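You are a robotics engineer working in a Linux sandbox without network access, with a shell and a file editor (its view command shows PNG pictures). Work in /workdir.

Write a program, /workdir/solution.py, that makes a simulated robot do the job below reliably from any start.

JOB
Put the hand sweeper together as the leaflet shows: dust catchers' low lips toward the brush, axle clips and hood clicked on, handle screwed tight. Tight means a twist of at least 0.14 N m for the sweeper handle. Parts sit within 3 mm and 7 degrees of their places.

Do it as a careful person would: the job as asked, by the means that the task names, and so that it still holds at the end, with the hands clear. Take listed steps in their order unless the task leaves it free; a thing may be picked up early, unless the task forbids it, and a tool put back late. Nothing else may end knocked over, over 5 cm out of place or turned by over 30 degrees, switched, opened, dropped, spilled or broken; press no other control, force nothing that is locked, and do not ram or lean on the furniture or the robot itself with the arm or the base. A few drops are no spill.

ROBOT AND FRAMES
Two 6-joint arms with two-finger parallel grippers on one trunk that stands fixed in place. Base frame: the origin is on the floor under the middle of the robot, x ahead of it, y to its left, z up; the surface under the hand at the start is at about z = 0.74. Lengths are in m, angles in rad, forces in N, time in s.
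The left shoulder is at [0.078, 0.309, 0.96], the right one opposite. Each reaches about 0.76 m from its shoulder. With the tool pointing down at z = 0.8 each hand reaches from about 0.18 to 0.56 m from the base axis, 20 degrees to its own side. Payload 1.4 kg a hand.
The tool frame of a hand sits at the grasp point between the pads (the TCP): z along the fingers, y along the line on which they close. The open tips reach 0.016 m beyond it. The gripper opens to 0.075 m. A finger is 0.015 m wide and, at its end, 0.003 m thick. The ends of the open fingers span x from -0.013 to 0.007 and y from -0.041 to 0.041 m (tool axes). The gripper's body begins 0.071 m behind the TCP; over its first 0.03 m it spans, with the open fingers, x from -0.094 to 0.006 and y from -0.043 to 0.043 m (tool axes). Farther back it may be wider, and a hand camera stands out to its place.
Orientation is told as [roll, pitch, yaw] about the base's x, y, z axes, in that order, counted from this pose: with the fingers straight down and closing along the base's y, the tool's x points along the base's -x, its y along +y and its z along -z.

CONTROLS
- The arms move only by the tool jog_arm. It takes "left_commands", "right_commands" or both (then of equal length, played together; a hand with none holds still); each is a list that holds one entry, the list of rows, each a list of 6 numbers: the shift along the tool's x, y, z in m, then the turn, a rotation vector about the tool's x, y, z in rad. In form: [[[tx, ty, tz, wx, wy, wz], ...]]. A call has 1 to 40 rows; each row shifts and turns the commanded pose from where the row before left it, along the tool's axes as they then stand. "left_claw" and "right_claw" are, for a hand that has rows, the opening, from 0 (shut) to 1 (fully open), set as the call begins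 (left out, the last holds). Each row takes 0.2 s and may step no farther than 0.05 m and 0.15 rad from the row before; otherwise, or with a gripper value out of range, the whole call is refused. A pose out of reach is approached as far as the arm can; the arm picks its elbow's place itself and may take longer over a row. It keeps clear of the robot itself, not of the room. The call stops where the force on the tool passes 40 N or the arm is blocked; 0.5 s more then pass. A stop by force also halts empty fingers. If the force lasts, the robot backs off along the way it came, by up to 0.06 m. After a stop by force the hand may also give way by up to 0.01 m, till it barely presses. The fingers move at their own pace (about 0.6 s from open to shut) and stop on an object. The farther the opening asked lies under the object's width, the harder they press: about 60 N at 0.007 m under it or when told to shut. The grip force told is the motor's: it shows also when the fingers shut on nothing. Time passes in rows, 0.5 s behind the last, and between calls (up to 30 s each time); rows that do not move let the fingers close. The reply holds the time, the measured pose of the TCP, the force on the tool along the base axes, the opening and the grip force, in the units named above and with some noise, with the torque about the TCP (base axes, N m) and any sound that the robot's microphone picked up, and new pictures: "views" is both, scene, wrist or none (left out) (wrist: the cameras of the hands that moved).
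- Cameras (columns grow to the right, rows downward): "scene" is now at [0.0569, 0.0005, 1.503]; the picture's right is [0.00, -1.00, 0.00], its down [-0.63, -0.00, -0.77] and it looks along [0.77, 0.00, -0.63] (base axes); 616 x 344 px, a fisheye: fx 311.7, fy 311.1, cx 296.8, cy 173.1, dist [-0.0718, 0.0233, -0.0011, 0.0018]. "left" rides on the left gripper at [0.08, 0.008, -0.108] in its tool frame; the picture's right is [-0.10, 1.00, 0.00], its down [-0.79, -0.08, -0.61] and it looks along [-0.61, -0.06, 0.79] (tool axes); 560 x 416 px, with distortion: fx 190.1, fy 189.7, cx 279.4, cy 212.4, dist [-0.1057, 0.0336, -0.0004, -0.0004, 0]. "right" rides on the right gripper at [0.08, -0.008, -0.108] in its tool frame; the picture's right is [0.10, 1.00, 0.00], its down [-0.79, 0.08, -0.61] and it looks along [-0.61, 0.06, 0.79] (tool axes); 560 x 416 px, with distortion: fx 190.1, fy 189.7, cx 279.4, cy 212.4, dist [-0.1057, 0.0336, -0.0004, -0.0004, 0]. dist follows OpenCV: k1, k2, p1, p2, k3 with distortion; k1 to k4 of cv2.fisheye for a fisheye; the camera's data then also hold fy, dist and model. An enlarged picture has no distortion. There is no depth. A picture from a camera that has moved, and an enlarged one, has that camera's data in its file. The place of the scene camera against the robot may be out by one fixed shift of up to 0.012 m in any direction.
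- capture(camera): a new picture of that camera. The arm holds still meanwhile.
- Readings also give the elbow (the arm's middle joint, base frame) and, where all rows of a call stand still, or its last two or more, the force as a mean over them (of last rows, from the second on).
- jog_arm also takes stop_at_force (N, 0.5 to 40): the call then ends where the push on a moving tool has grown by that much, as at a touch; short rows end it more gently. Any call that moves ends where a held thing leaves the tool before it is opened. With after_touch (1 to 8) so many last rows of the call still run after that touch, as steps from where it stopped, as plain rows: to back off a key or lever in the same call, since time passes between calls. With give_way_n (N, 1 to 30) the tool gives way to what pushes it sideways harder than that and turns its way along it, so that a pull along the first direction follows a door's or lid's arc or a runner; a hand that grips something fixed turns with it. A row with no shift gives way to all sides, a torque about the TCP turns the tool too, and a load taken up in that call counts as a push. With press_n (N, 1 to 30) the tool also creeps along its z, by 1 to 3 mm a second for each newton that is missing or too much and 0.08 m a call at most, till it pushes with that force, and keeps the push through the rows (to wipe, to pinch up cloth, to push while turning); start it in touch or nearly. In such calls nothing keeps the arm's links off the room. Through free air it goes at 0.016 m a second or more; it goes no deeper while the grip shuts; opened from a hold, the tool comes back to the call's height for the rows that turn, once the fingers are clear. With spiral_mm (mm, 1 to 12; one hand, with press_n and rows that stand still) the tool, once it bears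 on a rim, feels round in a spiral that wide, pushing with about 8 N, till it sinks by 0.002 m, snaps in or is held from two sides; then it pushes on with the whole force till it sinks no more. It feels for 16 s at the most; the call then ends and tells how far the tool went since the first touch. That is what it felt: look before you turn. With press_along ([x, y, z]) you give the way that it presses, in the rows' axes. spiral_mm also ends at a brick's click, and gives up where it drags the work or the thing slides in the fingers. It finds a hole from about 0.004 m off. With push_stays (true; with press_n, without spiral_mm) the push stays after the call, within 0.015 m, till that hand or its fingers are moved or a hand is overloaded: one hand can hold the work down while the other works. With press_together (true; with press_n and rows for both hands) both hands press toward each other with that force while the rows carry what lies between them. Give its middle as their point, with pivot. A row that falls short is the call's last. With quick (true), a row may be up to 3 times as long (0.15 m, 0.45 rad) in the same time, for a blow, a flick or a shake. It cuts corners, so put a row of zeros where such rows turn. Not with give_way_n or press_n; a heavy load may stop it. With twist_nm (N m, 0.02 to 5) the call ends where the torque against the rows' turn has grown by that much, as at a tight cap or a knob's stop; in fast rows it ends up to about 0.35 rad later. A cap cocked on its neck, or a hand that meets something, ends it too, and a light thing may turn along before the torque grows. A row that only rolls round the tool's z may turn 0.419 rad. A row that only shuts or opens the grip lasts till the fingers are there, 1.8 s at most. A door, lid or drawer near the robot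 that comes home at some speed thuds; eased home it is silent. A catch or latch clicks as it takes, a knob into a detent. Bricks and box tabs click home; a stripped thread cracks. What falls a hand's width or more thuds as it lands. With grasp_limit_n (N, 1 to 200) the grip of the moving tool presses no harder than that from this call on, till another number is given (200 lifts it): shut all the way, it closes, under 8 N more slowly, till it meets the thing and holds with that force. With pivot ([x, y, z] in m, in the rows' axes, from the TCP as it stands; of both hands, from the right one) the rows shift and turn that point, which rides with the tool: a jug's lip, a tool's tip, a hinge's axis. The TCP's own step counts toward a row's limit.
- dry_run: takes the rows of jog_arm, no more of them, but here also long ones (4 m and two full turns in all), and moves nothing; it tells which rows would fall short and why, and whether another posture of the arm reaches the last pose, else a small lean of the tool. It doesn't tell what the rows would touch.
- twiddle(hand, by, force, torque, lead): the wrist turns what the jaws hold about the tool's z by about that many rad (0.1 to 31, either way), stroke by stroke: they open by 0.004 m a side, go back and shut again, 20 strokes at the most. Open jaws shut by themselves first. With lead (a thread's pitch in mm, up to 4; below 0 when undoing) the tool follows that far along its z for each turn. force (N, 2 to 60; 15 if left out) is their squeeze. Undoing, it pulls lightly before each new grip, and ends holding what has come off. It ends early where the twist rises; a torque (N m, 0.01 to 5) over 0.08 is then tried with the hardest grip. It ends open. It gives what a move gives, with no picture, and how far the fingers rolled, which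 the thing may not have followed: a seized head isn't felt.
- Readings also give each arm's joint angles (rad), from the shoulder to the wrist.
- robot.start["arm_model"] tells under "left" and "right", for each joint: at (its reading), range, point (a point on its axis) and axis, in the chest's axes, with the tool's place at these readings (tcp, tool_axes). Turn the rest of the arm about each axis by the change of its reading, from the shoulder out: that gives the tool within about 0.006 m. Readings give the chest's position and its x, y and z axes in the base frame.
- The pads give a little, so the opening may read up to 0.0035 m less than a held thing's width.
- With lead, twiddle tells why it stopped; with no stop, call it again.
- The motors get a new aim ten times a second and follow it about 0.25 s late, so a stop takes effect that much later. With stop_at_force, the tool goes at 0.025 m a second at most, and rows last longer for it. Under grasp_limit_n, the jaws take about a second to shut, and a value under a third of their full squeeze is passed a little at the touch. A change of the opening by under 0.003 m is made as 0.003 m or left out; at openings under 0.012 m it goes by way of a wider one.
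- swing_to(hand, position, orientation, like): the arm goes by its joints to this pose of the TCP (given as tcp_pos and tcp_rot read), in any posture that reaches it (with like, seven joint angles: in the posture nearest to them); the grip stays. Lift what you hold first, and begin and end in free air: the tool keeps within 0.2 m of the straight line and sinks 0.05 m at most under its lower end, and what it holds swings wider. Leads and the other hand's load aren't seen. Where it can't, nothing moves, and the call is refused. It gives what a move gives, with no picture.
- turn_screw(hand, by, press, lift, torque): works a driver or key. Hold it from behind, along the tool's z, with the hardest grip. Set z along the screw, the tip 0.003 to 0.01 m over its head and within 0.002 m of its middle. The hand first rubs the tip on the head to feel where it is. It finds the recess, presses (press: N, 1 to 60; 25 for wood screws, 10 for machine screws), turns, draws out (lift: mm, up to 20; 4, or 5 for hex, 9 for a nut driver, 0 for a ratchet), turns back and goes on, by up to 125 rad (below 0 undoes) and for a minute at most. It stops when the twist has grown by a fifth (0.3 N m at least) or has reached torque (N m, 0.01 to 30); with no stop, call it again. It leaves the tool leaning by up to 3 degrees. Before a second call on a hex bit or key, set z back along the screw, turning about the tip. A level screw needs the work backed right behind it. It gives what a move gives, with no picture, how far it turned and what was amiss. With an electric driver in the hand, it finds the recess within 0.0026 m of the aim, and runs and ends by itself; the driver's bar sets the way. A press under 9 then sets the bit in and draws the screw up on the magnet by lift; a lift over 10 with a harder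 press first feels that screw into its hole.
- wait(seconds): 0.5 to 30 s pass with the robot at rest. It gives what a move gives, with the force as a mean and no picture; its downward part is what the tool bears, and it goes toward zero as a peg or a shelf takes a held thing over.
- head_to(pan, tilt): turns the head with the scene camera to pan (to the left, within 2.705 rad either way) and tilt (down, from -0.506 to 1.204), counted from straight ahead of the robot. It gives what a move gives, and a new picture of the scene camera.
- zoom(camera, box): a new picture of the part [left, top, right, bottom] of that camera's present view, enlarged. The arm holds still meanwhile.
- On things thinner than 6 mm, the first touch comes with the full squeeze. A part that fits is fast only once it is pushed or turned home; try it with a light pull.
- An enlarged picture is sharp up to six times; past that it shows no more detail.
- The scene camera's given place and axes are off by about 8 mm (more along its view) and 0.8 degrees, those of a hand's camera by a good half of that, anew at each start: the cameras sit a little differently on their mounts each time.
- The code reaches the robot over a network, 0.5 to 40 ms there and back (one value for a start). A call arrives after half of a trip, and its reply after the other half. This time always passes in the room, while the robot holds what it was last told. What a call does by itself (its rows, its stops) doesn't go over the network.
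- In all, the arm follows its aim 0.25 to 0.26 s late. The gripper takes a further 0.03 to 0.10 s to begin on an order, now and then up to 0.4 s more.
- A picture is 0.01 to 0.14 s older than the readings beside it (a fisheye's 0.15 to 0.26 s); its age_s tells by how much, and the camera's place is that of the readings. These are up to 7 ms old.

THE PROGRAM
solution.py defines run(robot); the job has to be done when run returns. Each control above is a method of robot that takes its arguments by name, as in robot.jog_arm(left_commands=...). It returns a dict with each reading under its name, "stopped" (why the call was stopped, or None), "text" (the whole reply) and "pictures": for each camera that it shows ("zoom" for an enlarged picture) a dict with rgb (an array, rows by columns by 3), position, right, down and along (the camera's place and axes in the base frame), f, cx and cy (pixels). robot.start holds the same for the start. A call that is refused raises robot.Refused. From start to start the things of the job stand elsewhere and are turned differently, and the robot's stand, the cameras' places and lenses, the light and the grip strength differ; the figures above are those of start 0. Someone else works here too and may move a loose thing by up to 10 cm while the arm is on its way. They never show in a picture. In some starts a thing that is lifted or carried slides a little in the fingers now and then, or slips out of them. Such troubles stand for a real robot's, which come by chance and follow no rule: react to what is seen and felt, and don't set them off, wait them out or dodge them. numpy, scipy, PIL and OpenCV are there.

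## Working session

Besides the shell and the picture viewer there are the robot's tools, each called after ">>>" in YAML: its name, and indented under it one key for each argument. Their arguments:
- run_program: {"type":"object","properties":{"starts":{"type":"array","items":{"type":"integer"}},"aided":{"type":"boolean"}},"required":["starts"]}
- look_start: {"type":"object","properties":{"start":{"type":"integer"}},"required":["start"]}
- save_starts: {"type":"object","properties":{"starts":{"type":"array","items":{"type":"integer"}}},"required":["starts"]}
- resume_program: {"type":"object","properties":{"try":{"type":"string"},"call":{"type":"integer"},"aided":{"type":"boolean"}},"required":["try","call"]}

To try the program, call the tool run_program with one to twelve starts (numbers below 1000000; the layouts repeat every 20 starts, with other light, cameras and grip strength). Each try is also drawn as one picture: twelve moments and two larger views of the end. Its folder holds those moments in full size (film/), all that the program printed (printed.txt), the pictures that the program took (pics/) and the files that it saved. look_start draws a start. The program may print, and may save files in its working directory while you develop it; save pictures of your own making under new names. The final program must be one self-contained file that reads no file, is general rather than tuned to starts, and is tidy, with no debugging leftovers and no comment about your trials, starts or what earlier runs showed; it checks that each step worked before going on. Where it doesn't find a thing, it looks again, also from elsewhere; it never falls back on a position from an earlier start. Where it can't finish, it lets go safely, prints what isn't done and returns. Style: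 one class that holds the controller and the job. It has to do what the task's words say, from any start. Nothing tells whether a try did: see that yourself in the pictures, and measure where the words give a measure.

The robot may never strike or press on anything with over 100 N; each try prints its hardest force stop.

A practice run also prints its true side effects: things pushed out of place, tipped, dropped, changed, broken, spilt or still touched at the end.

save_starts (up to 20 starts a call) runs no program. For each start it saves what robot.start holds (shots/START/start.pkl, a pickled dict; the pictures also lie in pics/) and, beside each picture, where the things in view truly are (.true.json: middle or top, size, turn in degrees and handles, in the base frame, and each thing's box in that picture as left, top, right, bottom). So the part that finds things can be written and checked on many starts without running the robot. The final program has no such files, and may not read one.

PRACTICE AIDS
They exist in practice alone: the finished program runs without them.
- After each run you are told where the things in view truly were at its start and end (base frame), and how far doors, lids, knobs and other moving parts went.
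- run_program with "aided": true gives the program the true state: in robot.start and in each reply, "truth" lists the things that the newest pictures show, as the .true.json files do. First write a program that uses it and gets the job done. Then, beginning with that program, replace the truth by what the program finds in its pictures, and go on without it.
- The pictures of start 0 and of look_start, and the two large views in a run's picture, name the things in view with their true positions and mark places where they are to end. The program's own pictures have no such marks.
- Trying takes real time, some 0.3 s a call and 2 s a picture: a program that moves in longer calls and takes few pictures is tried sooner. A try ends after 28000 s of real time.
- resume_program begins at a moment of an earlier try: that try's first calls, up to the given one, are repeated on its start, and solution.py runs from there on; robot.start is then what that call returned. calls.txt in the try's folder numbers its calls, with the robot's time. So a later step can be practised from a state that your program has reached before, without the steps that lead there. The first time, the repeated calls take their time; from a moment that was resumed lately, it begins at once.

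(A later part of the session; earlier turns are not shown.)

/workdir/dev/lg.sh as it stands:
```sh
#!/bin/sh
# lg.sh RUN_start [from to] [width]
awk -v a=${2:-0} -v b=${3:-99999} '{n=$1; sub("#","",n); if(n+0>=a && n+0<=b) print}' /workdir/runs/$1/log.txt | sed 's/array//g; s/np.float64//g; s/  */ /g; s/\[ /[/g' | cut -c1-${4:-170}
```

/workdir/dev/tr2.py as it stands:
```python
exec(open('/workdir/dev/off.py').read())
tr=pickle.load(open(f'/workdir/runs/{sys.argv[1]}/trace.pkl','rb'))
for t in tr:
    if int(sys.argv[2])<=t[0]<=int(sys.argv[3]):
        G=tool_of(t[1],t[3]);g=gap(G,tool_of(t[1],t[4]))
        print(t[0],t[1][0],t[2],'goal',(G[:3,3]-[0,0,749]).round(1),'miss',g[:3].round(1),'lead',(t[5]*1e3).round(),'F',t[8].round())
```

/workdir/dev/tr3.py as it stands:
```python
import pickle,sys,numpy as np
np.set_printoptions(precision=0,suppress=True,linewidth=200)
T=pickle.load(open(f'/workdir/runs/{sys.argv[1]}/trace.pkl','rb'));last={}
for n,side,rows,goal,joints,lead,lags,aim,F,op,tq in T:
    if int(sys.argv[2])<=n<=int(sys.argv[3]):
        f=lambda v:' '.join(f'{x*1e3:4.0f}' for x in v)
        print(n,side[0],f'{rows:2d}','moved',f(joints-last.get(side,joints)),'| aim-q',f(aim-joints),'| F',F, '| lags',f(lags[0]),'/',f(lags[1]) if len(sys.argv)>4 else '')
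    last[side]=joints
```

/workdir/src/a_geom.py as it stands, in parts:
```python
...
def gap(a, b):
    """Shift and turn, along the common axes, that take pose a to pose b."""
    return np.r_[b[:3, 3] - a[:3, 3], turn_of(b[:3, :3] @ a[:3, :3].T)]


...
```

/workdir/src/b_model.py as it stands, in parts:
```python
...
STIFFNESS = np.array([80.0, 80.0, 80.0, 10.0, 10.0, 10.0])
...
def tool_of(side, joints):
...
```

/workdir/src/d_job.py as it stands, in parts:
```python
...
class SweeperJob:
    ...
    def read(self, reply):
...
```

```bash
cd /workdir; dev/lg.sh 037_start22 486 506 200 | cut -c1-230; python3 dev/tr2.py 037_start22 486 514; python3 dev/tr3.py 037_start22 486 514;  dev/lg.sh 037_start22 100 404 200 | grep "PULL\|PICK\|SETB\|SUNK\|LET GO\|plan" | cut -c1-170
```

```text
#486 t738 look left [(0.9, 259)] at [-105.76 -136.28 123.41] surprise [-0.36 0.5 -0.92 -0.03 0.06 -0.12]
#486 t738 load [(0.9, 84)] in frame [-146.75 -163.83 116.45 77.93 -19.1 167.25] by [0.53 -0.22 -0.11 0.88 -0.21 0.07] op 5.0
#486 t738 plan axle clip (4.5, 'left', 'put', ([39.92, -80.98, 27.79, -0.04, 0.01, 179.91])) cpu 0.0
#488 t744 look left [(0.87, 572)] at [31. -84.37 85.08] surprise [-0.23 -2.24 -2.89 -0.15 -0.06 0.18]
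#488 t744 load [(0.77, 129)] in frame [-2.23 -85.24 58.27 0.67 -0.02 -179.84] by [-0.41 -0.14 0.4 -0.14 0.2 -0.09] op 5.0
#490 t745 look left [(0.89, 541)] at [29.21 -82.49 71.35] surprise [-0.29 -0.24 -0.92 -0.06 0.06 0.06]
#490 t745 frame [40.02 0.07 -0.12 0.05 -0.01 -0.08]
#490 t745 load [(0.76, 130)] in frame [-4.17 -83.21 44.48 0.16 -0.37 179.53] by [0.02 -0.01 0. -0.04 0.01 0. ] op 5.0
#492 t746 look left [(0.91, 532)] at [28.8 -82.19 71.29] surprise [0.2 -0.04 -0.1 0.01 0.03 0.07]
#492 t746 frame [39.97 0.11 -0.09 0.06 -0.01 -0.06]
#492 t746 load [(0.76, 130)] in frame [-4.58 -82.92 44.36 0.15 -0.47 179.53] by [0.02 -0.02 -0.02 -0.04 -0.01 -0.01] op 5.0
#494 t748 look left [(0.89, 551)] at [28.05 -81.76 71.74] surprise [-0.15 0.18 -0.31 0.02 0.02 0.01]
#494 t748 frame [39.92 0.14 -0.05 0.06 -0.01 -0.05]
#494 t748 load [(0.76, 130)] in frame [-5.4 -82.47 44.76 0.09 -0.65 179.53] by [-0.01 0. -0.01 -0.02 -0. 0. ] op 5.0
#496 t749 look left [(0.89, 554)] at [27.5 -81.45 72.09] surprise [-0.32 0. 0.15 -0.01 0.1 0.06]
#496 t749 frame [39.91 0.15 -0.04 0.07 -0.01 -0.04]
#496 t749 load [(0.77, 131)] in frame [-6.01 -82.13 45.08 0.04 -0.79 179.55] by [0.01 -0. -0.01 -0.01 -0.01 0.01] op 5.0
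#498 t751 look left [(0.89, 544)] at [29.14 -82.22 75.25] surprise [-0.14 0.1 0.34 0.01 0.02 -0.01]
#498 t751 frame [39.9 0.16 -0.05 0.08 -0.01 -0.03]
#498 t751 load [(0.78, 131)] in frame [-4.17 -82.98 48.27 0.21 -0.41 179.53] by [0.02 -0. -0.03 0.01 -0. -0.01] op 5.0
#506 t758 PRESS from [-10.37 -75.66 29.71 -1.26 -1.05 179.88]
487 l 25 goal [554.8  53.5  91.4] miss [-1.7 -1.7  2.8] lead [-9. 11.  2.  1.  8. -6.] F [1. 1. 1.]
489 l 2 goal [555.2  55.5  83.4] miss [-3.8 -1.9 -2.6] lead [ 0. 11.  0.  2.  8. -7.] F [ 0. -1.  1.]
491 l 1 goal [555.2  55.7  84.2] miss [-4.6 -1.9 -3.6] lead [-0.  7. -3.  9.  8. -7.] F [-2.  1. -0.]
493 l 1 goal [554.8  55.8  84.2] miss [-4.9 -1.7 -3. ] lead [-2.  3. -2.  9.  8. -4.] F [-3.  2.  0.]
495 l 1 goal [554.6  55.8  84.5] miss [-5.3 -1.2 -3.2] lead [-3. -1. -2.  9.  8. -3.] F [-6.  4.  0.]
497 l 1 goal [554.7  55.7  84.4] miss [-3.9 -2.  -0.1] lead [-3.  4. -9.  9.  8. -3.] F [-6.  3.  0.]
499 l 1 goal [550.7  53.7  84.4] miss [-2.3  4.  -5.3] lead [ 1. -1. -6.  7.  0. -2.] F [ 7. -4.  0.]
500 l 1 goal [548.4  57.7  79.1] miss [-2.2  1.3 -3.6] lead [-1. -1. -6.  7.  0. -2.] F [ 4. -3.  0.]
501 l 1 goal [546.2  59.   75.5] miss [-3.3  1.4 -4.5] lead [-1. -1. -6.  7.  0. -2.] F [ 7. -4.  0.]
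502 l 1 goal [542.9  60.4  71. ] miss [-1.7  1.2 -2.5] lead [-0. -1. -6.  7.  0. -2.] F [ 7. -4.  1.]
503 l 1 goal [541.2  61.6  68.5] miss [ 0.   0.8 -0.6] lead [-2. -1. -6.  7.  0. -2.] F [-0. -0.  0.]
504 l 1 goal [541.3  62.4  67.9] miss [-0.2 -1.   0. ] lead [-3. -1. -6.  7.  0. -2.] F [-1.  1.  0.]
505 l 3 goal [541.   61.4  67.9] miss [ 4.4 -1.2 -1.2] lead [-2. 11. -6.  4.  0. -2.] F [ 3. -2.  5.]
506 l 1 goal [554.   54.8  63.7] miss [-8.9  5.4  1.7] lead [-2. 11. -6.  4.  0. -2.] F [ 2. -1.  6.]
507 l 2 goal [554.   54.8  63.7] miss [-11.3   5.5  -1.9] lead [-2. 11. -6.  4.  0. -2.] F [ 1. -0. 13.]
508 l 2 goal [554.   54.8  63.7] miss [-13.    6.1  -5.1] lead [-2. 11. -6.  4.  0. -2.] F [-3.  0. 18.]
509 l 2 goal [554.   54.8  63.7] miss [-14.8   6.5  -9.1] lead [-2. 11. -6.  4.  0. -2.] F [-2.  2. 23.]
510 l 2 goal [544.   60.3  64.3] miss [0. 0. 0.] lead [0. 0. 0. 0. 0. 0.] F [-3.  2.  5.]
511 l 2 goal [540.7  58.7  61.1] miss [0. 0. 0.] lead [0. 0. 0. 0. 0. 0.] F [-5.  4.  4.]
512 l 2 goal [538.8  59.3  56.8] miss [0. 0. 0.] lead [0. 0. 0. 0. 0. 0.] F [-2.  2.  6.]
513 l 2 goal [537.   60.3  58.3] miss [0. 0. 0.] lead [0. 0. 0. 0. 0. 0.] F [-2.  2.  7.]
514 l 6 goal [554.7  55.7  94.2] miss [ -6.5  -1.1 -15.8] lead [  8.  11. -11.   9.  -8.   3.] F [-6.  2.  0.]
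487 l 25 moved -142  299 -1156 1431 1237 -755 | aim-q   -7   24  -12    7   11  -12 | F [1. 1. 1.] | lags   -9  -13  -11    1   -8   -7 / 
489 l  2 moved   -0    8   37  -37    2  -14 | aim-q    5   18  -23   15   12   -4 | F [ 0. -1.  1.] | lags   -9  -13  -11    2   -8   -7 / 
491 l  1 moved    0   -2    5   -1   -1    0 | aim-q    5   15  -33   24   14   -5 | F [-2.  1. -0.] | lags   -9  -13  -11    4   -8   -7 / 
493 l  1 moved    0    1   -4    8    0    1 | aim-q    3   10  -25   17   15   -3 | F [-3.  2.  0.] | lags   -9  -13  -11    4   -8   -7 / 
495 l  1 moved    0   -2    2    1    1   -1 | aim-q    2    7  -27   16   14    0 | F [-6.  4.  0.] | lags   -9  -13  -11    4   -8   -7 / 
497 l  1 moved    0   -0  -11    5   -0    1 | aim-q    1   13  -26   12   15   -2 | F [-6.  3.  0.] | lags   -9  -13  -11    4   -8   -7 / 
499 l  1 moved    0    2   14   -0   15    1 | aim-q    1   -3  -21    8   10    3 | F [ 7. -4.  0.] | lags   -9  -13  -11    4   -8   -7 / 
500 l  1 moved    0   -0   14   -5    1    1 | aim-q   -1   -1  -20   11   11    4 | F [ 4. -3.  0.] | lags   -9  -13  -11    4   -8   -7 / 
501 l  1 moved    0   -1   17   -5   -2   -0 | aim-q   -1   -0  -24   12   14   -1 | F [ 7. -4.  0.] | lags   -9  -13  -11    4   -8   -7 / 
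502 l  1 moved    0   -0    9   -2    2    1 | aim-q   -0   -1  -16    9   13    2 | F [ 7. -4.  1.] | lags   -9  -13  -11    4   -8   -7 / 
503 l  1 moved    0   -1    5   -4    4   -1 | aim-q   -2   -0  -11   11   10   -1 | F [-0. -0.  0.] | lags   -9  -13  -11    4   -8   -7 / 
504 l  1 moved    0   -3    5   -6   -6    1 | aim-q   -3    1  -12   13   -3    3 | F [-1.  1.  0.] | lags   -9  -13  -11    4   -8   -7 / 
505 l  3 moved    0    2    5  -26    5   -1 | aim-q   -2   24  -11  -40   -5   -0 | F [ 3. -2.  5.] | lags   -9  -13  -11    4   -8   -7 / 
506 l  1 moved    0    2    2   -2   -1   -1 | aim-q   -2   46    1  -14   -7   -0 | F [ 2. -1.  6.] | lags   -9  -13  -11    4   -8   -7 / 
507 l  2 moved   -0    6    0    5   -4    0 | aim-q    0   86   53   78  -10   -2 | F [ 1. -0. 13.] | lags   -9  -13  -11    4   -8   -7 / 
508 l  2 moved    0    3    6   -2   -3   -6 | aim-q    0  123   71  116  -13    3 | F [-3.  0. 18.] | lags   -9  -13  -11    4   -8   -7 / 
509 l  2 moved    0   10   -5    7   -3   -1 | aim-q    0  153   98  144  -17    3 | F [-2.  2. 23.] | lags   -9  -13  -11    4   -8   -7 / 
510 l  2 moved    0  -17   -2   -6    8    1 | aim-q   -3    0    0    0    0    0 | F [-3.  2.  5.] | lags   -9  -13  -11    4   -8   -7 / 
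511 l  2 moved    0  -16   45  -35  -17    3 | aim-q    4    0    0    0    0    0 | F [-5.  4.  4.] | lags   -9  -13  -11    4   -8   -7 / 
512 l  2 moved    0   16  -18   20   -1    1 | aim-q    2    0    0    0    0    0 | F [-2.  2.  6.] | lags   -9  -13  -11    4   -8   -7 / 
513 l  2 moved    0  -24   41  -27    1    1 | aim-q    1    0    0    0    0    0 | F [-2.  2.  7.] | lags   -9  -13  -11    4   -8   -7 / 
514 l  6 moved    1   61 -199  146   -5   -6 | aim-q   12  -26    4  -10    6   11 | F [-6.  2.  0.] | lags   -9  -13  -11    4   -8   -7 / 
#106 t148 plan wheel (0.0, 'left', 'put', ([4.1 , -94.01, 23.86, 0.04, -0.03, 0.04])) cpu 0.1
#119 t163 SUNK wheel l 19 from [-0.9 0.3 34.7 -0.1 0.5 0. ] to [0.2 -0.4 3.4 0.2 1.2 0.1] push 0 [[-0.9, 0.3, -0.3], [-0.8, 0.1, -2.2], [-0.8, 0.3, -0.9], [0.4, -0.4, 1.0
#119 t163 LET GO at [-35.82 -94.4 23.86 0.23 1.17 0.06] F [-3.6 0.9 1.3]
#123 t167 plan brush roller (1.3, 'left', 'put', ([40.09, 0.02, 20.33, 0.05, -15.02, -0.05])) cpu 0.2
#123 t167 PICK left brush roller [-120.5 -265.3 20.2 0. 0. 0. ] tool [0. -30. -90.]
#131 t179 plan brush roller (0.6, 'left', 'put', ([40.09, 0.02, 20.33, 0.05, -15.02, -0.05])) cpu 0.2
#146 t198 SUNK brush roller l 34 from [-0. -0.2 24.4 -0.6 0.3 -0. ] to [0.3 -0.2 2.2 -0.5 0.9 0. ] push 0 [[2.0, -0.9, -0.7], [1.6, -0.8, 1.2], [-0.3, -0.5, -0.4], [-2.0,
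#146 t198 LET GO at [0.34 -0.24 22.68 -0.56 -14.06 0.16] F [-3.1 0.3 1.1]
#150 t201 plan axle clip (33.5, 'right', 'pull', ([149.75, -237.66, 5.2 , -96.51, -0.03, 102.18])) cpu 0.2
#150 t201 plan axle clip (15.9, 'left', 'lay', ([-80., 144., 3., 0., 0., 30.])) cpu 3.7
#150 t201 PICK left axle clip [51.43 -216.32 5.38 -57.95 0.72 65.32] tool [-0.91 -37.95 -24.12]
#158 t217 plan axle clip (13.5, 'left', 'lay', ([-80., 144., 3., 0., 0., 30.])) cpu 3.2
#161 t229 LET GO at [-119.57 143.63 3.61 -0.38 -0.03 29.81] F [-0.7 0. 4. ]
#164 t232 plan axle clip (33.5, 'right', 'pull', ([149.75, -237.66, 5.2 , -96.51, -0.03, 102.18])) cpu 0.2
#164 t232 plan axle clip (1.2, 'left', 'put', ([40.17, 81.02, 27.91, 0.04, -0.02, -0.08])) cpu 0.1
#164 t232 PICK left axle clip [-80. 144. 3. 0. 0. 30.] tool [0. -20. 30.]
#172 t246 SETBACK the fingers missed the axle clip
#174 t250 plan axle clip (33.5, 'right', 'pull', ([149.75, -237.66, 5.2 , -96.51, -0.03, 102.18])) cpu 0.2
#174 t250 plan axle clip (1.8, 'left', 'put', ([40.17, 81.02, 27.91, 0.04, -0.02, -0.08])) cpu 0.1
#174 t250 PICK left axle clip [-79.8 143.01 3.71 0.43 0.11 29.77] tool [0.44 -9.88 29.69]
#182 t261 plan axle clip (1.9, 'left', 'put', ([40.17, 81.02, 27.91, 0.04, -0.02, -0.08])) cpu 0.0
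#193 t275 SUNK axle clip l 10 from [-2.2 0.3 18.5 0.1 0.2 0.1] to [0.1 -0.6 1.9 -0.1 0.4 -0. ] push 0 [[0.2, 0.1, -1.3], [0.3, 0.0, 1.7], [0.2, 0.1, 0.4], [-1.0, -0.1, -1
#193 t275 LET GO at [0.15 80.44 29.9 -0.11 0.38 -0.02] F [8.9 0.2 0.8]
#196 t278 plan axle clip (33.5, 'right', 'pull', ([149.75, -237.66, 5.2 , -96.51, -0.03, 102.18])) cpu 0.2
#196 t278 PULL right axle clip [149.75 -237.66 5.2 -96.51 -0.03 102.18] tool [-35.26 -30. 73.76] [-30. 0. 0.]
#206 t296 plan axle clip (33.5, 'right', 'pull', ([147.5 , -238.11, 5.45, -96.52, 0.19, 101.87])) cpu 0.2
#206 t296 PULL right axle clip [147.5 -238.11 5.45 -96.52 0.19 101.87] tool [-35.26 -30. 73.73] [-36.86 25.81 0. ]
#215 t308 plan axle clip (33.5, 'right', 'pull', ([145.35, -237.5 , 5.24, -96.55, 0.17, 101.34])) cpu 0.2
#215 t308 PULL right axle clip [145.35 -237.5 5.24 -96.55 0.17 101.34] tool [-35.26 -30. 73.82] [-30. 0. 0.]
#224 t323 plan axle clip (33.5, 'right', 'pull', ([142.89, -237.98, 5.41, -96.51, 0.18, 101.6 ])) cpu 0.2
#224 t323 PULL right axle clip [142.89 -237.98 5.41 -96.51 0.18 101.6 ] tool [-35.26 -30. 73.82] [-24.57 17.21 0. ]
#233 t334 plan axle clip (33.5, 'right', 'pull', ([140.89, -237.81, 5.38, -96.5 , 0.21, 101.43])) cpu 0.2
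#233 t334 PULL right axle clip [140.89 -237.81 5.38 -96.5 0.21 101.43] tool [-35.26 -30. 73.87] [-24.57 17.21 0. ]
#242 t344 plan axle clip (33.5, 'right', 'pull', ([138.43, -237.34, 5.4 , -96.49, 0.25, 101.23])) cpu 3.7
#242 t344 PULL right axle clip [138.43 -237.34 5.4 -96.49 0.25 101.23] tool [-35.26 -30. 73.95] [-24.57 17.21 0. ]
#251 t362 plan axle clip (33.2, 'right', 'pull', ([135.49, -236.53, 5.42, -96.45, 0.23, 101.24])) cpu 3.5
#251 t362 PULL right axle clip [135.49 -236.53 5.42 -96.45 0.23 101.24] tool [35. 0. -70.66] [-24.57 17.21 0. ]
#260 t382 plan axle clip (33.2, 'right', 'pull', ([133.18, -236.48, 5.24, -96.49, 0.08, 100.94])) cpu 4.0
#260 t382 PULL right axle clip [133.18 -236.48 5.24 -96.49 0.08 100.94] tool [35. 0. -70.58] [-18. 0. 0.]
#273 t399 plan axle clip (33.2, 'right', 'pull', ([131.13, -236.33, 5.35, -96.45, 0. , 100.67])) cpu 3.8
#273 t399 PULL right axle clip [131.13 -236.33 5.35 -96.45 0. 100.67] tool [35. 0. -70.5] [-18. 0. 0.]
#286 t415 plan axle clip (33.2, 'right', 'pull', ([129.42, -236.72, 5.3 , -96.48, 0.04, 100.42])) cpu 3.6
#286 t415 PULL right axle clip [129.42 -236.72 5.3 -96.48 0.04 100.42] tool [35. -0. -70.49] [-14.74 10.32 0. ]
#299 t431 plan axle clip (33.2, 'right', 'pull', ([128.87, -236.61, 5.26, -96.48, 0.11, 100.16])) cpu 3.7
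#299 t431 PULL right axle clip [128.87 -236.61 5.26 -96.48 0.11 100.16] tool [35. 0. -70.47] [-14.74 10.32 0. ]
#312 t447 plan axle clip (33.2, 'right', 'pull', ([128.4 , -236.42, 5.28, -96.45, 0.04, 100.17])) cpu 4.5
#312 t447 PULL right axle clip [128.4 -236.42 5.28 -96.45 0.04 100.17] tool [35. 0. -70.44] [-14.74 10.32 0. ]
#325 t464 plan axle clip (33.2, 'right', 'pull', ([127.88, -235.7 , 5.26, -96.46, 0.11, 100.04])) cpu 4.8
#325 t464 PULL right axle clip [127.88 -235.7 5.26 -96.46 0.11 100.04] tool [35. 0. -70.37] [-14.74 10.32 0. ]
#338 t482 plan axle clip (33.2, 'right', 'pull', ([127.46, -235.6 , 5.26, -96.45, 0.1 , 99.97])) cpu 4.3
#338 t482 PULL right axle clip [127.46 -235.6 5.26 -96.45 0.1 99.97] tool [35. 0. -70.36] [-14.74 10.32 0. ]
#351 t500 plan axle clip (33.2, 'right', 'pull', ([126.7 , -235.29, 5.26, -96.47, 0.08, 99.98])) cpu 4.6
#351 t500 PULL right axle clip [126.7 -235.29 5.26 -96.47 0.08 99.98] tool [35. -0. -70.31] [-14.74 10.32 0. ]
#364 t517 plan axle clip (33.2, 'right', 'pull', ([126.28, -234.94, 5.24, -96.47, 0.09, 99.98])) cpu 4.6
#364 t517 PULL right axle clip [126.28 -234.94 5.24 -96.47 0.09 99.98] tool [35. -0. -70.26] [-14.74 10.32 0. ]
#377 t535 plan axle clip (33.2, 'right', 'pull', ([125.04, -234.83, 5.25, -96.46, 0.04, 99.91])) cpu 4.5
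#377 t535 PULL right axle clip [125.04 -234.83 5.25 -96.46 0.04 99.91] tool [35. -0. -70.22] [-14.74 10.32 0. ]
#386 t550 plan axle clip (33.2, 'right', 'pull', ([124.18, -234.36, 5.24, -96.47, 0.13, 99.72])) cpu 4.5
#386 t550 PULL right axle clip [124.18 -234.36 5.24 -96.47 0.13 99.72] tool [35. -0. -70.17] [-14.74 10.32 0. ]
#395 t566 plan axle clip (33.2, 'right', 'pull', ([123.5 , -233.8 , 5.25, -96.48, 0.05, 99.74])) cpu 4.3
#395 t566 PULL right axle clip [123.5 -233.8 5.25 -96.48 0.05 99.74] tool [35. -0. -70.1] [-14.74 10.32 0. ]
#404 t581 plan axle clip (33.2, 'right', 'pull', ([123.03, -233.51, 5.24, -96.47, 0.08, 99.69])) cpu 4.1
#404 t581 PULL right axle clip [123.03 -233.51 5.24 -96.47 0.08 99.69] tool [35. -0. -70.08] [-45. 0. 0.]
```

```bash
cd /workdir; cat > dev/res.py <<'E'
exec(open('/workdir/dev/off.py').read())
np.set_printoptions(precision=0,suppress=True,linewidth=200)
def jac(side,q):
    t=tool_of(side,q);J=np.array([gap(t,tool_of(side,q+n)) for n in np.eye(6)*1e-5]).T*1e5
    J[:3]/=1000;J[3:]=np.radians(J[3:]);return J
def resid(run,side):
    T=pickle.load(open(f'/workdir/runs/{run}/trace.pkl','rb'));out=[]
    for n,s,rows,goal,joints,lead,lags,aim,F,op,tq in T:
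        if s[0]!=side:continue
        e=-(jac(s,joints).T@np.r_[F,tq])/STIFFNESS
        d=gap(tool_of(s,joints+e),tool_of(s,aim))
        out.append((n,rows,(aim-joints)*1e3,e*1e3,d,op))
    return out
if __name__=='__main__' and len(sys.argv)>2:
    for n,rows,a,e,d,op in resid(sys.argv[1],sys.argv[2]):
        if int(sys.argv[3])<=n<=int(sys.argv[4]):
            f=lambda v:' '.join(f'{x:4.0f}' for x in v)
            print(n,f'{rows:2d}','aim-q',f(a),'| from F',f(e),'| aim - that (mm,deg)',' '.join(f'{x:5.1f}' for x in d),round(op))
E
python3 dev/res.py 037_start22 l 0 60; python3 dev/res.py 037_start22 l 150 505
```

```text
1 15 aim-q   15    7  -11    9  -15  -12 | from F    2   -4  -14  -63   20  -18 | aim - that (mm,deg) -12.3 -13.8  -2.5  -4.7   2.5   1.0 75
6  3 aim-q   11    6   -6    7   -7  -13 | from F    1   -2   -5  -18    7   -9 | aim - that (mm,deg)  -4.8  -3.5  -1.3  -1.8   0.9   0.3 70
13 15 aim-q   -9    6   -0   -3   -7    8 | from F   -5  -14  -28 -169  -18    3 | aim - that (mm,deg) -42.9  -4.1 -38.3  -0.7  12.2   0.4 70
15  9 aim-q   -8  -20   23  -18    5    3 | from F   -1    5   13   57   -2    3 | aim - that (mm,deg)  15.7  -4.8  11.8  -0.8  -5.1  -0.1 26
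17  2 aim-q   -0   16    7  -13    3   11 | from F    5    4    7   23   18   -8 | aim - that (mm,deg)   5.3  -6.6  -1.0  -1.6  -1.1   0.1 26
19  7 aim-q    4   13    1   -3   -4    4 | from F    2    9    7   22    3    1 | aim - that (mm,deg)   7.6  -2.1   2.7  -0.8  -1.5   0.1 26
20  3 aim-q    4    9    1   -0   -4    4 | from F    2    8    5    7    3   -5 | aim - that (mm,deg)   2.7  -1.2   1.0  -0.7  -0.4   0.4 12
21  6 aim-q    3  -16   -8    3   -3    4 | from F    2  -16  -15  -39    8   -0 | aim - that (mm,deg) -11.6   1.3  -6.4  -0.0   2.8  -0.1 12
23 13 aim-q    6    8    2   -9   -5   -2 | from F    7    3   -1  -15   16  -10 | aim - that (mm,deg)  -3.0  -3.6  -4.0  -1.1   0.9  -0.3 12
25  2 aim-q  -10   11   14  -15    4    1 | from F   -4    8    7   19  -12   -0 | aim - that (mm,deg)   4.9  -1.3  -0.4   0.5  -1.5   0.2 12
27  1 aim-q   -5   11   14  -17    5    4 | from F   -5    6    6   25  -10    3 | aim - that (mm,deg)   6.4   1.6  -0.8   0.5  -1.8   0.5 12
29  1 aim-q   -7    6    8   -7    7    2 | from F   -1    4  -11  -86    1    0 | aim - that (mm,deg) -23.6   0.8 -16.5   1.0   5.7  -0.1 12
31  1 aim-q   -4   -2    7   -8    1    7 | from F   -6   -2   -6  -33  -16    1 | aim - that (mm,deg)  -9.2   4.8  -7.3   0.8   2.1   0.9 12
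32  1 aim-q   -1   -0   -2    1    5    5 | from F    4   -2   -4  -17   11   -4 | aim - that (mm,deg)  -5.3  -3.3  -3.5  -0.4   1.3  -0.0 12
33  3 aim-q   -0   13    1   -9   -1   -1 | from F    2    1   -2  -21    7   -1 | aim - that (mm,deg)  -5.7  -1.4  -8.9  -0.1   1.7  -0.3 12
34  3 aim-q   -0   11    3   -6    1   -0 | from F   -2    8    8   29   -5    3 | aim - that (mm,deg)   9.2   0.9   3.0   0.1  -2.1   0.1 12
35  3 aim-q   -0   12    3   -6    1   -0 | from F   -5    4    6   28  -11    2 | aim - that (mm,deg)   7.9   3.7   0.0   0.4  -1.7   0.5 12
36  3 aim-q   -0   14   -0   -7    1    1 | from F   -0    1   -0   -4    2   -2 | aim - that (mm,deg)  -1.1  -0.2  -6.4  -0.1   0.6   0.1 12
37  3 aim-q   -0   10    1   -8    1   -0 | from F    0   -1   -5  -34   -1    1 | aim - that (mm,deg)  -9.1   1.3 -10.3   0.4   2.4  -0.0 12
38  3 aim-q   -0   14   -0   -4    2    0 | from F    1   -2   -4  -24    0   -3 | aim - that (mm,deg)  -7.9   0.3 -11.4   0.3   2.2   0.1 12
39  3 aim-q   -0   16   -3   -3    1   -1 | from F    5    3   -0  -13   12   -3 | aim - that (mm,deg)  -4.1  -4.3  -7.1  -0.4   1.3  -0.6 12
40  3 aim-q   -0   18   -1   -4    2   -0 | from F   -3    8    1  -15   -6    5 | aim - that (mm,deg)  -3.0   3.2  -5.5   0.6   1.0   0.1 12
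41  1 aim-q    0    4   -2    1   -0   -0 | from F    2    6    8   33    6   -1 | aim - that (mm,deg)  10.7  -3.5   7.2  -0.7  -2.5  -0.3 12
42  2 aim-q    0    1    3   -2    2    0 | from F    0    8   11   45    2   -1 | aim - that (mm,deg)  14.6  -2.0  10.5  -0.5  -3.6   0.0 22
43  7 aim-q    1  -23    1   -3    2   -0 | from F   -0   -8   -7  -24    2   -1 | aim - that (mm,deg)  -5.3   1.0   2.8   0.1   0.8   0.1 22
45  8 aim-q  -14   -5    1    6    8   14 | from F   -1    5   15   78   -0    1 | aim - that (mm,deg)  21.4 -12.0   7.1  -1.6  -5.4   0.0 26
47  2 aim-q  -10   12   15  -14   -5   12 | from F    2    6    5    7    4    3 | aim - that (mm,deg)  -1.6  -6.0  -4.0  -0.7  -0.1  -0.3 26
49  7 aim-q   -7   12    6  -10   -2    8 | from F    1    4    2   -3   -1    6 | aim - that (mm,deg)  -2.3  -2.7  -3.3  -0.0   0.3  -0.4 26
50  3 aim-q   -6   12    5   -6   -4    8 | from F   -0    5    5    9   -0   -0 | aim - that (mm,deg)   1.2  -3.8  -2.1  -0.4  -0.3   0.1 12
51  6 aim-q   -6  -12  -16   12   -4    5 | from F   -3  -10   -7   -4  -12    3 | aim - that (mm,deg)  -0.0   0.2   2.7   0.5   0.1   0.1 12
53 10 aim-q    7   11   11   -9   -4   -3 | from F    2    2   -4  -41    4   -2 | aim - that (mm,deg) -13.1   2.5  -8.9   0.0   3.2   0.1 12
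55  2 aim-q    7   10    7   -6    3   -4 | from F    6    5    8   37   17   -1 | aim - that (mm,deg)   9.6  -3.0  -1.6  -1.1  -2.1  -0.3 12
57  1 aim-q    3    1    1    1   -6    4 | from F   -1    5   20  125   -9    1 | aim - that (mm,deg)  37.0  -2.5   6.4  -1.0  -8.4   0.4 12
58  1 aim-q    4   -1   -1   -1   -8   -6 | from F   -1   -1    2   21   -3   -7 | aim - that (mm,deg)   6.5   0.5   1.4  -0.5  -1.4   0.3 12
59  1 aim-q    3    0    1   -1   -8    1 | from F    1   -2    3   31   -2    1 | aim - that (mm,deg)   8.3  -1.3   0.2  -0.6  -1.8   0.0 12
60  1 aim-q    4    1    0   -1  -14    1 | from F   -0   -3    1   17   -3   -2 | aim - that (mm,deg)   4.1  -0.4  -1.0  -0.7  -0.8   0.3 12
151 17 aim-q   -8   17    8   -6   10    6 | from F   -1    9    8   31   -1    4 | aim - that (mm,deg)   3.5  -6.1  -0.4  -0.7  -1.5   0.1 46
153  2 aim-q   -3   15  -13   11   12    5 | from F   -4  -11  -22 -136  -15   10 | aim - that (mm,deg) -24.5  26.5 -39.3   7.6   7.3   0.9 46
155  6 aim-q    0   13   12  -10    6  -11 | from F    2   12    9   31    5   -1 | aim - that (mm,deg)   5.7  -5.4   3.8  -1.0  -1.9  -0.5 46
156  3 aim-q    0   15    3   -0   -5   -8 | from F   -3    9    2  -11  -11    2 | aim - that (mm,deg)  -0.9   5.0  -5.3   1.2   0.4  -0.0 31
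157  6 aim-q    2  -19  -13   12    1   -5 | from F   -1  -11  -11  -46   -4   -1 | aim - that (mm,deg)  -6.3   8.6  -2.3   2.0   1.9   0.2 31
159 28 aim-q    6    5   16  -10   10   -4 | from F   -1   -3  -10  -58    9  -13 | aim - that (mm,deg) -19.9   7.5  -4.5   1.2   4.4   0.9 31
161  8 aim-q   -5   20    4   -5    8   -1 | from F   -1   15    4  -50  -15   -4 | aim - that (mm,deg)  -9.6   4.4   3.0   2.0   2.4  -0.3 31
162  1 aim-q   -4    1    2   -5   -1   -2 | from F   -7    3  -11  -98  -19   -3 | aim - that (mm,deg) -23.0  10.0   5.6   2.5   5.5   0.1 31
163  2 aim-q   -3    1    3   -6   -1   -3 | from F   -2    1   -5  -42   -9   -6 | aim - that (mm,deg)  -9.8   3.2   2.0   1.1   2.2   0.1 41
164  7 aim-q    3  -19  -12   12   -0   -1 | from F   -5   -6   -6  -10    0   -5 | aim - that (mm,deg)  -1.1   3.0   6.8   0.0   0.2   0.6 41
165 21 aim-q   11  -16    6   -4   -4    5 | from F    3    1    8   47    9   -4 | aim - that (mm,deg)  15.5  -0.6   8.9  -1.1  -4.1   0.6 18
167  2 aim-q   -6   11    4   -5    8    2 | from F   -1    9    9   25    0   -1 | aim - that (mm,deg)   9.1  -1.7   2.1   0.2  -2.0   0.0 18
169  7 aim-q    1    8   -1    1    8   -1 | from F   -4   -4  -11  -54  -10   11 | aim - that (mm,deg) -19.5   6.6  -9.8   1.5   4.5   0.0 18
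170  3 aim-q    1    9   -2    2    8   -1 | from F    0    1   -4  -26    2   -0 | aim - that (mm,deg)  -8.6   1.8  -4.4   0.5   2.1   0.1 8
171  3 aim-q    1    5   -0    1    8    1 | from F   -1    1   -5  -28   -4    4 | aim - that (mm,deg)  -9.6   3.2  -4.1   0.8   2.2   0.2 18
172  7 aim-q    0  -19   -9    8    8    1 | from F    3   -5   -4   -3   15   -3 | aim - that (mm,deg)   1.3  -2.6   5.7  -0.5  -0.5  -0.1 18
173  4 aim-q  -10  -14  -10    5    9    5 | from F   -0   -6   -6  -10    0    3 | aim - that (mm,deg)  -1.1  -2.1   3.3   0.4   0.0  -0.2 18
174 12 aim-q    6    6  -15    6   -6   -6 | from F    1   -4  -16  -82   19  -22 | aim - that (mm,deg) -15.2 -15.9  -3.4  -4.7   3.5   1.0 18
175 12 aim-q  -11    6   -6   -9   13    8 | from F    2   -0  -12  -88    9    9 | aim - that (mm,deg) -22.5  -4.0  -6.5   0.3   5.3  -0.7 18
177  2 aim-q    6    8    9   -4   -0    5 | from F    1    4   -0  -21    3    1 | aim - that (mm,deg)  -8.0   1.1  -3.7  -0.2   1.6   0.5 18
179  6 aim-q   -8    8    6   -4   -3   -2 | from F    0    4    1   -9    1    2 | aim - that (mm,deg)  -3.9  -3.5  -2.2  -0.2   0.8  -0.8 18
180  3 aim-q   -8    8    6   -4   -3   -0 | from F   -2   12   11   22   -2    1 | aim - that (mm,deg)   9.1  -2.6   2.9  -0.1  -2.0  -0.4 5
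181  6 aim-q   -6  -22   -7    6   -1   -2 | from F   -1   -9   -8  -20   -5    3 | aim - that (mm,deg)  -4.6  -1.2   4.3   0.3   0.7  -0.5 5
183 13 aim-q   -9   24  -19   11   -1   -6 | from F   -1    8   11   60   -5   -7 | aim - that (mm,deg)  17.6  -6.4   0.4  -0.4  -3.6  -0.4 5
185  2 aim-q   10   15  -12    5   -5   -6 | from F   -1   -1   -9  -77   -2   -5 | aim - that (mm,deg) -20.4   8.0  -9.7   0.7   5.4   0.5 5
187  3 aim-q    4   10   -9    5   -0   -1 | from F   -1    1   -5  -46   -3    0 | aim - that (mm,deg) -12.0   5.2  -4.8   0.7   3.2   0.3 5
188  3 aim-q    4   14   -8    3    0    0 | from F   -5    1    5   38  -11   -2 | aim - that (mm,deg)  11.3   4.3  -1.9   0.2  -2.1   0.8 5
189  3 aim-q    4   19  -17   11   -0   -1 | from F   -1  -11  -20 -135   -6    7 | aim - that (mm,deg) -39.2  10.2 -21.6   2.0  10.1  -0.0 5
190  3 aim-q    4   13  -14    7    2    0 | from F    3  -13  -26 -172    9    1 | aim - that (mm,deg) -49.6   7.0 -24.3   1.5  12.4  -0.1 5
191  3 aim-q    4   18  -10   -2    2    0 | from F    5   -8  -17 -117   10    1 | aim - that (mm,deg) -33.5   3.6 -18.6   0.9   8.4  -0.2 5
192  2 aim-q   -0   70   59   26   -3    1 | from F   -3   72   38   29  -11    1 | aim - that (mm,deg)  -5.4   3.5  -3.8   0.6   0.8   0.2 5
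193  4 aim-q   -0   -3    6   -2    2    0 | from F   -9   17   30  174  -16    3 | aim - that (mm,deg)  53.8  -1.1  13.1  -1.0 -12.6   0.5 5
194  1 aim-q    3    1   -3    1    0    0 | from F    3   -2   -7  -65   16   -4 | aim - that (mm,deg) -17.8   0.5  -4.2  -0.3   4.3   0.1 5
195  2 aim-q    3    2   -6    3    0    0 | from F   -0   -1   -5  -34   -1   -1 | aim - that (mm,deg)  -8.9   3.6  -2.4   0.4   2.3   0.3 15
196  7 aim-q    1  -19  -17   10    0   -1 | from F    2   -8   -4    2    6   -3 | aim - that (mm,deg)   2.6  -1.9   8.7  -0.5  -0.9  -0.0 15
197 17 aim-q    7   -9  -15   13   -3   -6 | from F    2   -2   -1   15   10   -5 | aim - that (mm,deg)   3.2   1.3   4.6   0.2  -1.5   0.2 15
474 21 aim-q   -7   12  -24   22  -14   -7 | from F    1    6   -3  -14   40   -6 | aim - that (mm,deg)  -5.5  -3.9   7.7  -2.2   1.4  -2.5 18
476  5 aim-q   -8    1   -2   14    8   -7 | from F   -8   -0    4    6  -22   -4 | aim - that (mm,deg)   4.5  -0.6  -3.1   1.1  -0.3   1.2 18
478  1 aim-q   -5    7    0    8    9   -1 | from F   -2    4    1    3   15   -4 | aim - that (mm,deg)  -1.9  -0.8  -0.6  -0.1   0.6  -0.4 18
480  6 aim-q  -11   12    2  -11   12   13 | from F   -6   10    6   16   11  -11 | aim - that (mm,deg)   1.7  -3.3   3.2  -0.6  -0.2   0.1 18
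481  3 aim-q  -10   12   -3    5   13   -2 | from F   -5    9    3    9   16  -18 | aim - that (mm,deg)  -0.1  -2.4   1.4  -0.3   0.6  -0.2 5
487 25 aim-q   -7   24  -12    7   11  -12 | from F   -9    9    5    6  -19    3 | aim - that (mm,deg)   5.2   4.9  -2.5   1.7  -0.9   0.0 5
489  2 aim-q    5   18  -23   15   12   -4 | from F    4    6    4   13   13   -7 | aim - that (mm,deg)   5.0  -2.2   1.6  -0.5  -0.6   0.2 5
491  1 aim-q    5   15  -33   24   14   -5 | from F   -1   -6   -9  -58   -2    6 | aim - that (mm,deg) -11.2  13.1  -9.6   3.1   3.7   0.2 5
493  1 aim-q    3   10  -25   17   15   -3 | from F   -3   -5  -13  -93   -8    9 | aim - that (mm,deg) -18.2  18.1 -11.4   4.3   5.1   0.3 5
495  1 aim-q    2    7  -27   16   14    0 | from F   -7  -11  -24 -170  -15   16 | aim - that (mm,deg) -35.1  29.7 -24.2   7.1   9.5   0.5 5
497  1 aim-q    1   13  -26   12   15   -2 | from F   -0  -10  -22 -163    5   12 | aim - that (mm,deg) -36.5  22.0 -25.4   5.9   9.6  -0.3 5
499  1 aim-q    1   -3  -21    8   10    3 | from F    3   16   28  187   11  -12 | aim - that (mm,deg)  52.7 -29.1  27.9  -6.7 -12.6   0.7 5
500  1 aim-q   -1   -1  -20   11   11    4 | from F    7    9   17  108   19  -16 | aim - that (mm,deg)  28.8 -21.8  18.9  -4.5  -7.2   0.5 5
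501  1 aim-q   -1   -0  -24   12   14   -1 | from F    5   14   29  198   11  -21 | aim - that (mm,deg)  54.6 -31.5  25.1  -6.8 -13.1   0.8 5
502  1 aim-q   -0   -1  -16    9   13    2 | from F    3   19   32  203    7  -15 | aim - that (mm,deg)  57.1 -30.6  25.7  -6.8 -13.6   0.8 5
503  1 aim-q   -2   -0  -11   11   10   -1 | from F    3    3    1    2   10   -3 | aim - that (mm,deg)   0.5  -3.3   4.8  -0.2  -0.3  -0.1 5
504  1 aim-q   -3    1  -12   13   -3    3 | from F   -1    1   -3  -29   -7    7 | aim - that (mm,deg)  -6.7   3.4   0.4   1.2   1.6  -0.2 5
505  3 aim-q   -2   24  -11  -40   -5   -0 | from F    3   40   30   94   -3   -7 | aim - that (mm,deg)  40.8 -24.5  24.3  -5.2  -9.7   0.0 5
```

```bash
cd /workdir; cp solution.py /tmp/solution_037.py; cat > solution.py <<'E'
import numpy as np
def run(robot):
    def pos(r): return np.round(np.array(r['left_tcp_pos'])*1000,1)
    def trial(name, between):
        r=robot.swing_to(hand='left',position=[0.33,0.35,0.97],orientation=[0,0,0])
        r=robot.jog_arm(left_commands=[[[0,0,0,0,0,0]]*2]); a=pos(r)
        for k in range(12):
            r=robot.jog_arm(left_commands=[[[-0.002,0,0,0,0,0]]])
            between(k)
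        r=robot.jog_arm(left_commands=[[[0,0,0,0,0,0]]*2]); print(name, a, pos(r)-a)
    trial('none', lambda k: None)
    trial('head', lambda k: robot.head_to(pan=0.2+0.02*k,tilt=1.0))
    trial('swing other', lambda k: robot.swing_to(hand='right',position=[0.3,-0.3+0.002*k,0.97],orientation=[0,0,0]))
    trial('jog other', lambda k: robot.jog_arm(right_commands=[[[0,0,0.001,0,0,0]]]))
    trial('grasp other', lambda k: robot.jog_arm(right_commands=[[[0,0,0,0,0,0]]],right_claw=0.1*(k%2),grasp_limit_n=200))
    trial('grasp own', lambda k: robot.jog_arm(left_commands=[[[0,0,0,0,0,0]]],left_claw=0.1*(k%2),grasp_limit_n=200))
    trial('grasp own 22', lambda k: robot.jog_arm(left_commands=[[[0,0,0,0,0,0]]],left_claw=0.1*(k%2),grasp_limit_n=22))
    trial('capture', lambda k: robot.capture(camera='left'))
    trial('wait', lambda k: robot.wait(seconds=1))
    def stop(k):
        r=robot.jog_arm(right_commands=[[[0,0,0.02*(-1)**k,0,0,0]]],stop_at_force=0.5); print(' ',r['stopped'])
    trial('stop other', stop)
E
```

```text
(no output)
```

>>> run_program:
  starts: [0]
  aided: true

```text
start 0: the program ran to its end; ended at 206 s after 258 calls; force stops 0; side effects: none; picture: runs/038_start0/film.png
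truly, at the start (base frame, m): brush roller middle [0.352, -0.117, 0.769], turned 0.0 degrees; sweeper wheel middle [0.362, 0.238, 0.769], turned 0.0 degrees; sweeper wheel middle [0.362, 0.178, 0.769], turned 0.0 degrees; sweeper wheel middle [0.362, 0.118, 0.769], turned 0.0 degrees; sweeper wheel middle [0.362, 0.058, 0.769], turned 0.0 degrees; brush comb middle [0.417, -0.117, 0.769], turned -90.0 degrees; brush comb middle [0.457, -0.117, 0.769], turned -90.0 degrees; dust catcher middle [0.331, 0.354, 0.772], turned 84.0 degrees; dust catcher middle [0.422, 0.423, 0.772], turned -90.0 degrees; axle clip middle [0.538, -0.096, 0.753], turned -118.0 degrees; axle clip middle [0.604, -0.042, 0.753], turned 2.0 degrees; sweeper hood middle [0.544, 0.423, 0.777], turned -90.0 degrees; sweeper handle middle [0.597, -0.217, 0.82], turned -90.0 degrees; sweeper work board middle [0.472, 0.148, 0.756], turned -90.0 degrees; sweeper frame middle [0.512, 0.148, 0.766], turned -90.0 degrees
truly, at the end (base frame, m): brush roller middle [0.352, -0.117, 0.769], turned 0.0 degrees; sweeper wheel middle [0.362, 0.238, 0.769], turned 0.0 degrees; sweeper wheel middle [0.362, 0.178, 0.769], turned 0.0 degrees; sweeper wheel middle [0.362, 0.118, 0.769], turned 0.0 degrees; sweeper wheel middle [0.362, 0.058, 0.769], turned 0.0 degrees; brush comb middle [0.417, -0.117, 0.769], turned -90.0 degrees; brush comb middle [0.457, -0.117, 0.769], turned -90.0 degrees; dust catcher middle [0.331, 0.354, 0.772], turned 84.0 degrees; dust catcher middle [0.422, 0.423, 0.772], turned -90.0 degrees; axle clip middle [0.538, -0.096, 0.753], turned -118.0 degrees; axle clip middle [0.604, -0.042, 0.753], turned 2.0 degrees; sweeper hood middle [0.544, 0.423, 0.777], turned -90.0 degrees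; sweeper handle middle [0.597, -0.217, 0.82], turned -90.0 degrees; sweeper frame middle [0.512, 0.148, 0.766], turned -90.0 degrees; sweeper work board middle [0.472, 0.148, 0.756], turned -90.0 degrees
none [328.  351.5 970.3] [23.9  0.4 -0.5]
head [331.3 349.7 968.9] [21.3  1.5  0.5]
swing other [331.  349.5 968.8] [21.6  1.8  0.8]
jog other [331.2 349.4 969.4] [21.9  1.7  0.5]
grasp other [331.4 349.3 969.9] [22.3  1.7  0.3]
grasp own [331.3 349.3 969.3] [21.5  1.8  1.1]
grasp own 22 [331.3 349.1 969.5] [22.3  1.7  1.1]
capture [331.1 349.1 969.4] [21.9  1.8  0.5]
wait [331.  349.1 969. ] [22.   1.8  1.2]
  stopped in row 1 (right hand): the force on the tool changed by as much as was asked; the commanded pose now lies on the row's line, as far along as the tool got
  stopped in row 1 (right hand): the force on the tool changed by as much as was asked; the commanded pose now lies on the row's line, as far along as the tool got
  stopped in row 1 (right hand): the force on the tool changed by as much as was asked; the commanded pose now lies on the row's line, as far along as the tool got
  stopped in row 1 (right hand): the force on the tool changed by as much as was asked; the commanded pose now lies on the row's line, as far along as the tool got
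  stopped in row 1 (right hand): the force on the tool changed by as much as was asked; the commanded pose now lies on the row's line, as far along as the tool got
  stopped in row 1 (right hand): the force on the tool changed by as much as was asked; the commanded pose now lies on the row's line, as far along as the tool got
  stopped in row 1 (right hand): the force on the tool changed by as much as was asked; the commanded pose now lies on the row's line, as far along as the tool got
  stopped in row 1 (right hand): the force on the tool changed by as much as was asked; the commanded pose now lies on the row's line, as far along as the tool got
  stopped in row 1 (right hand): the force on the tool changed by as much as was asked; the commanded pose now lies on the row's line, as far along as the tool got
  stopped in row 1 (right hand): the force on the tool changed by as much as was asked; the commanded pose now lies on the row's line, as far along as the tool got
  stopped in row 1 (right hand): the force on the tool changed by as much as was asked; the commanded pose now lies on the row's line, as far along as the tool got
  stopped in row 1 (right hand): the force on the tool changed by as much as was asked; the commanded pose now lies on the row's line, as far along as the tool got
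stop other [330.9 349.1 969. ] [ 0.4 -0.6  0.1]
```

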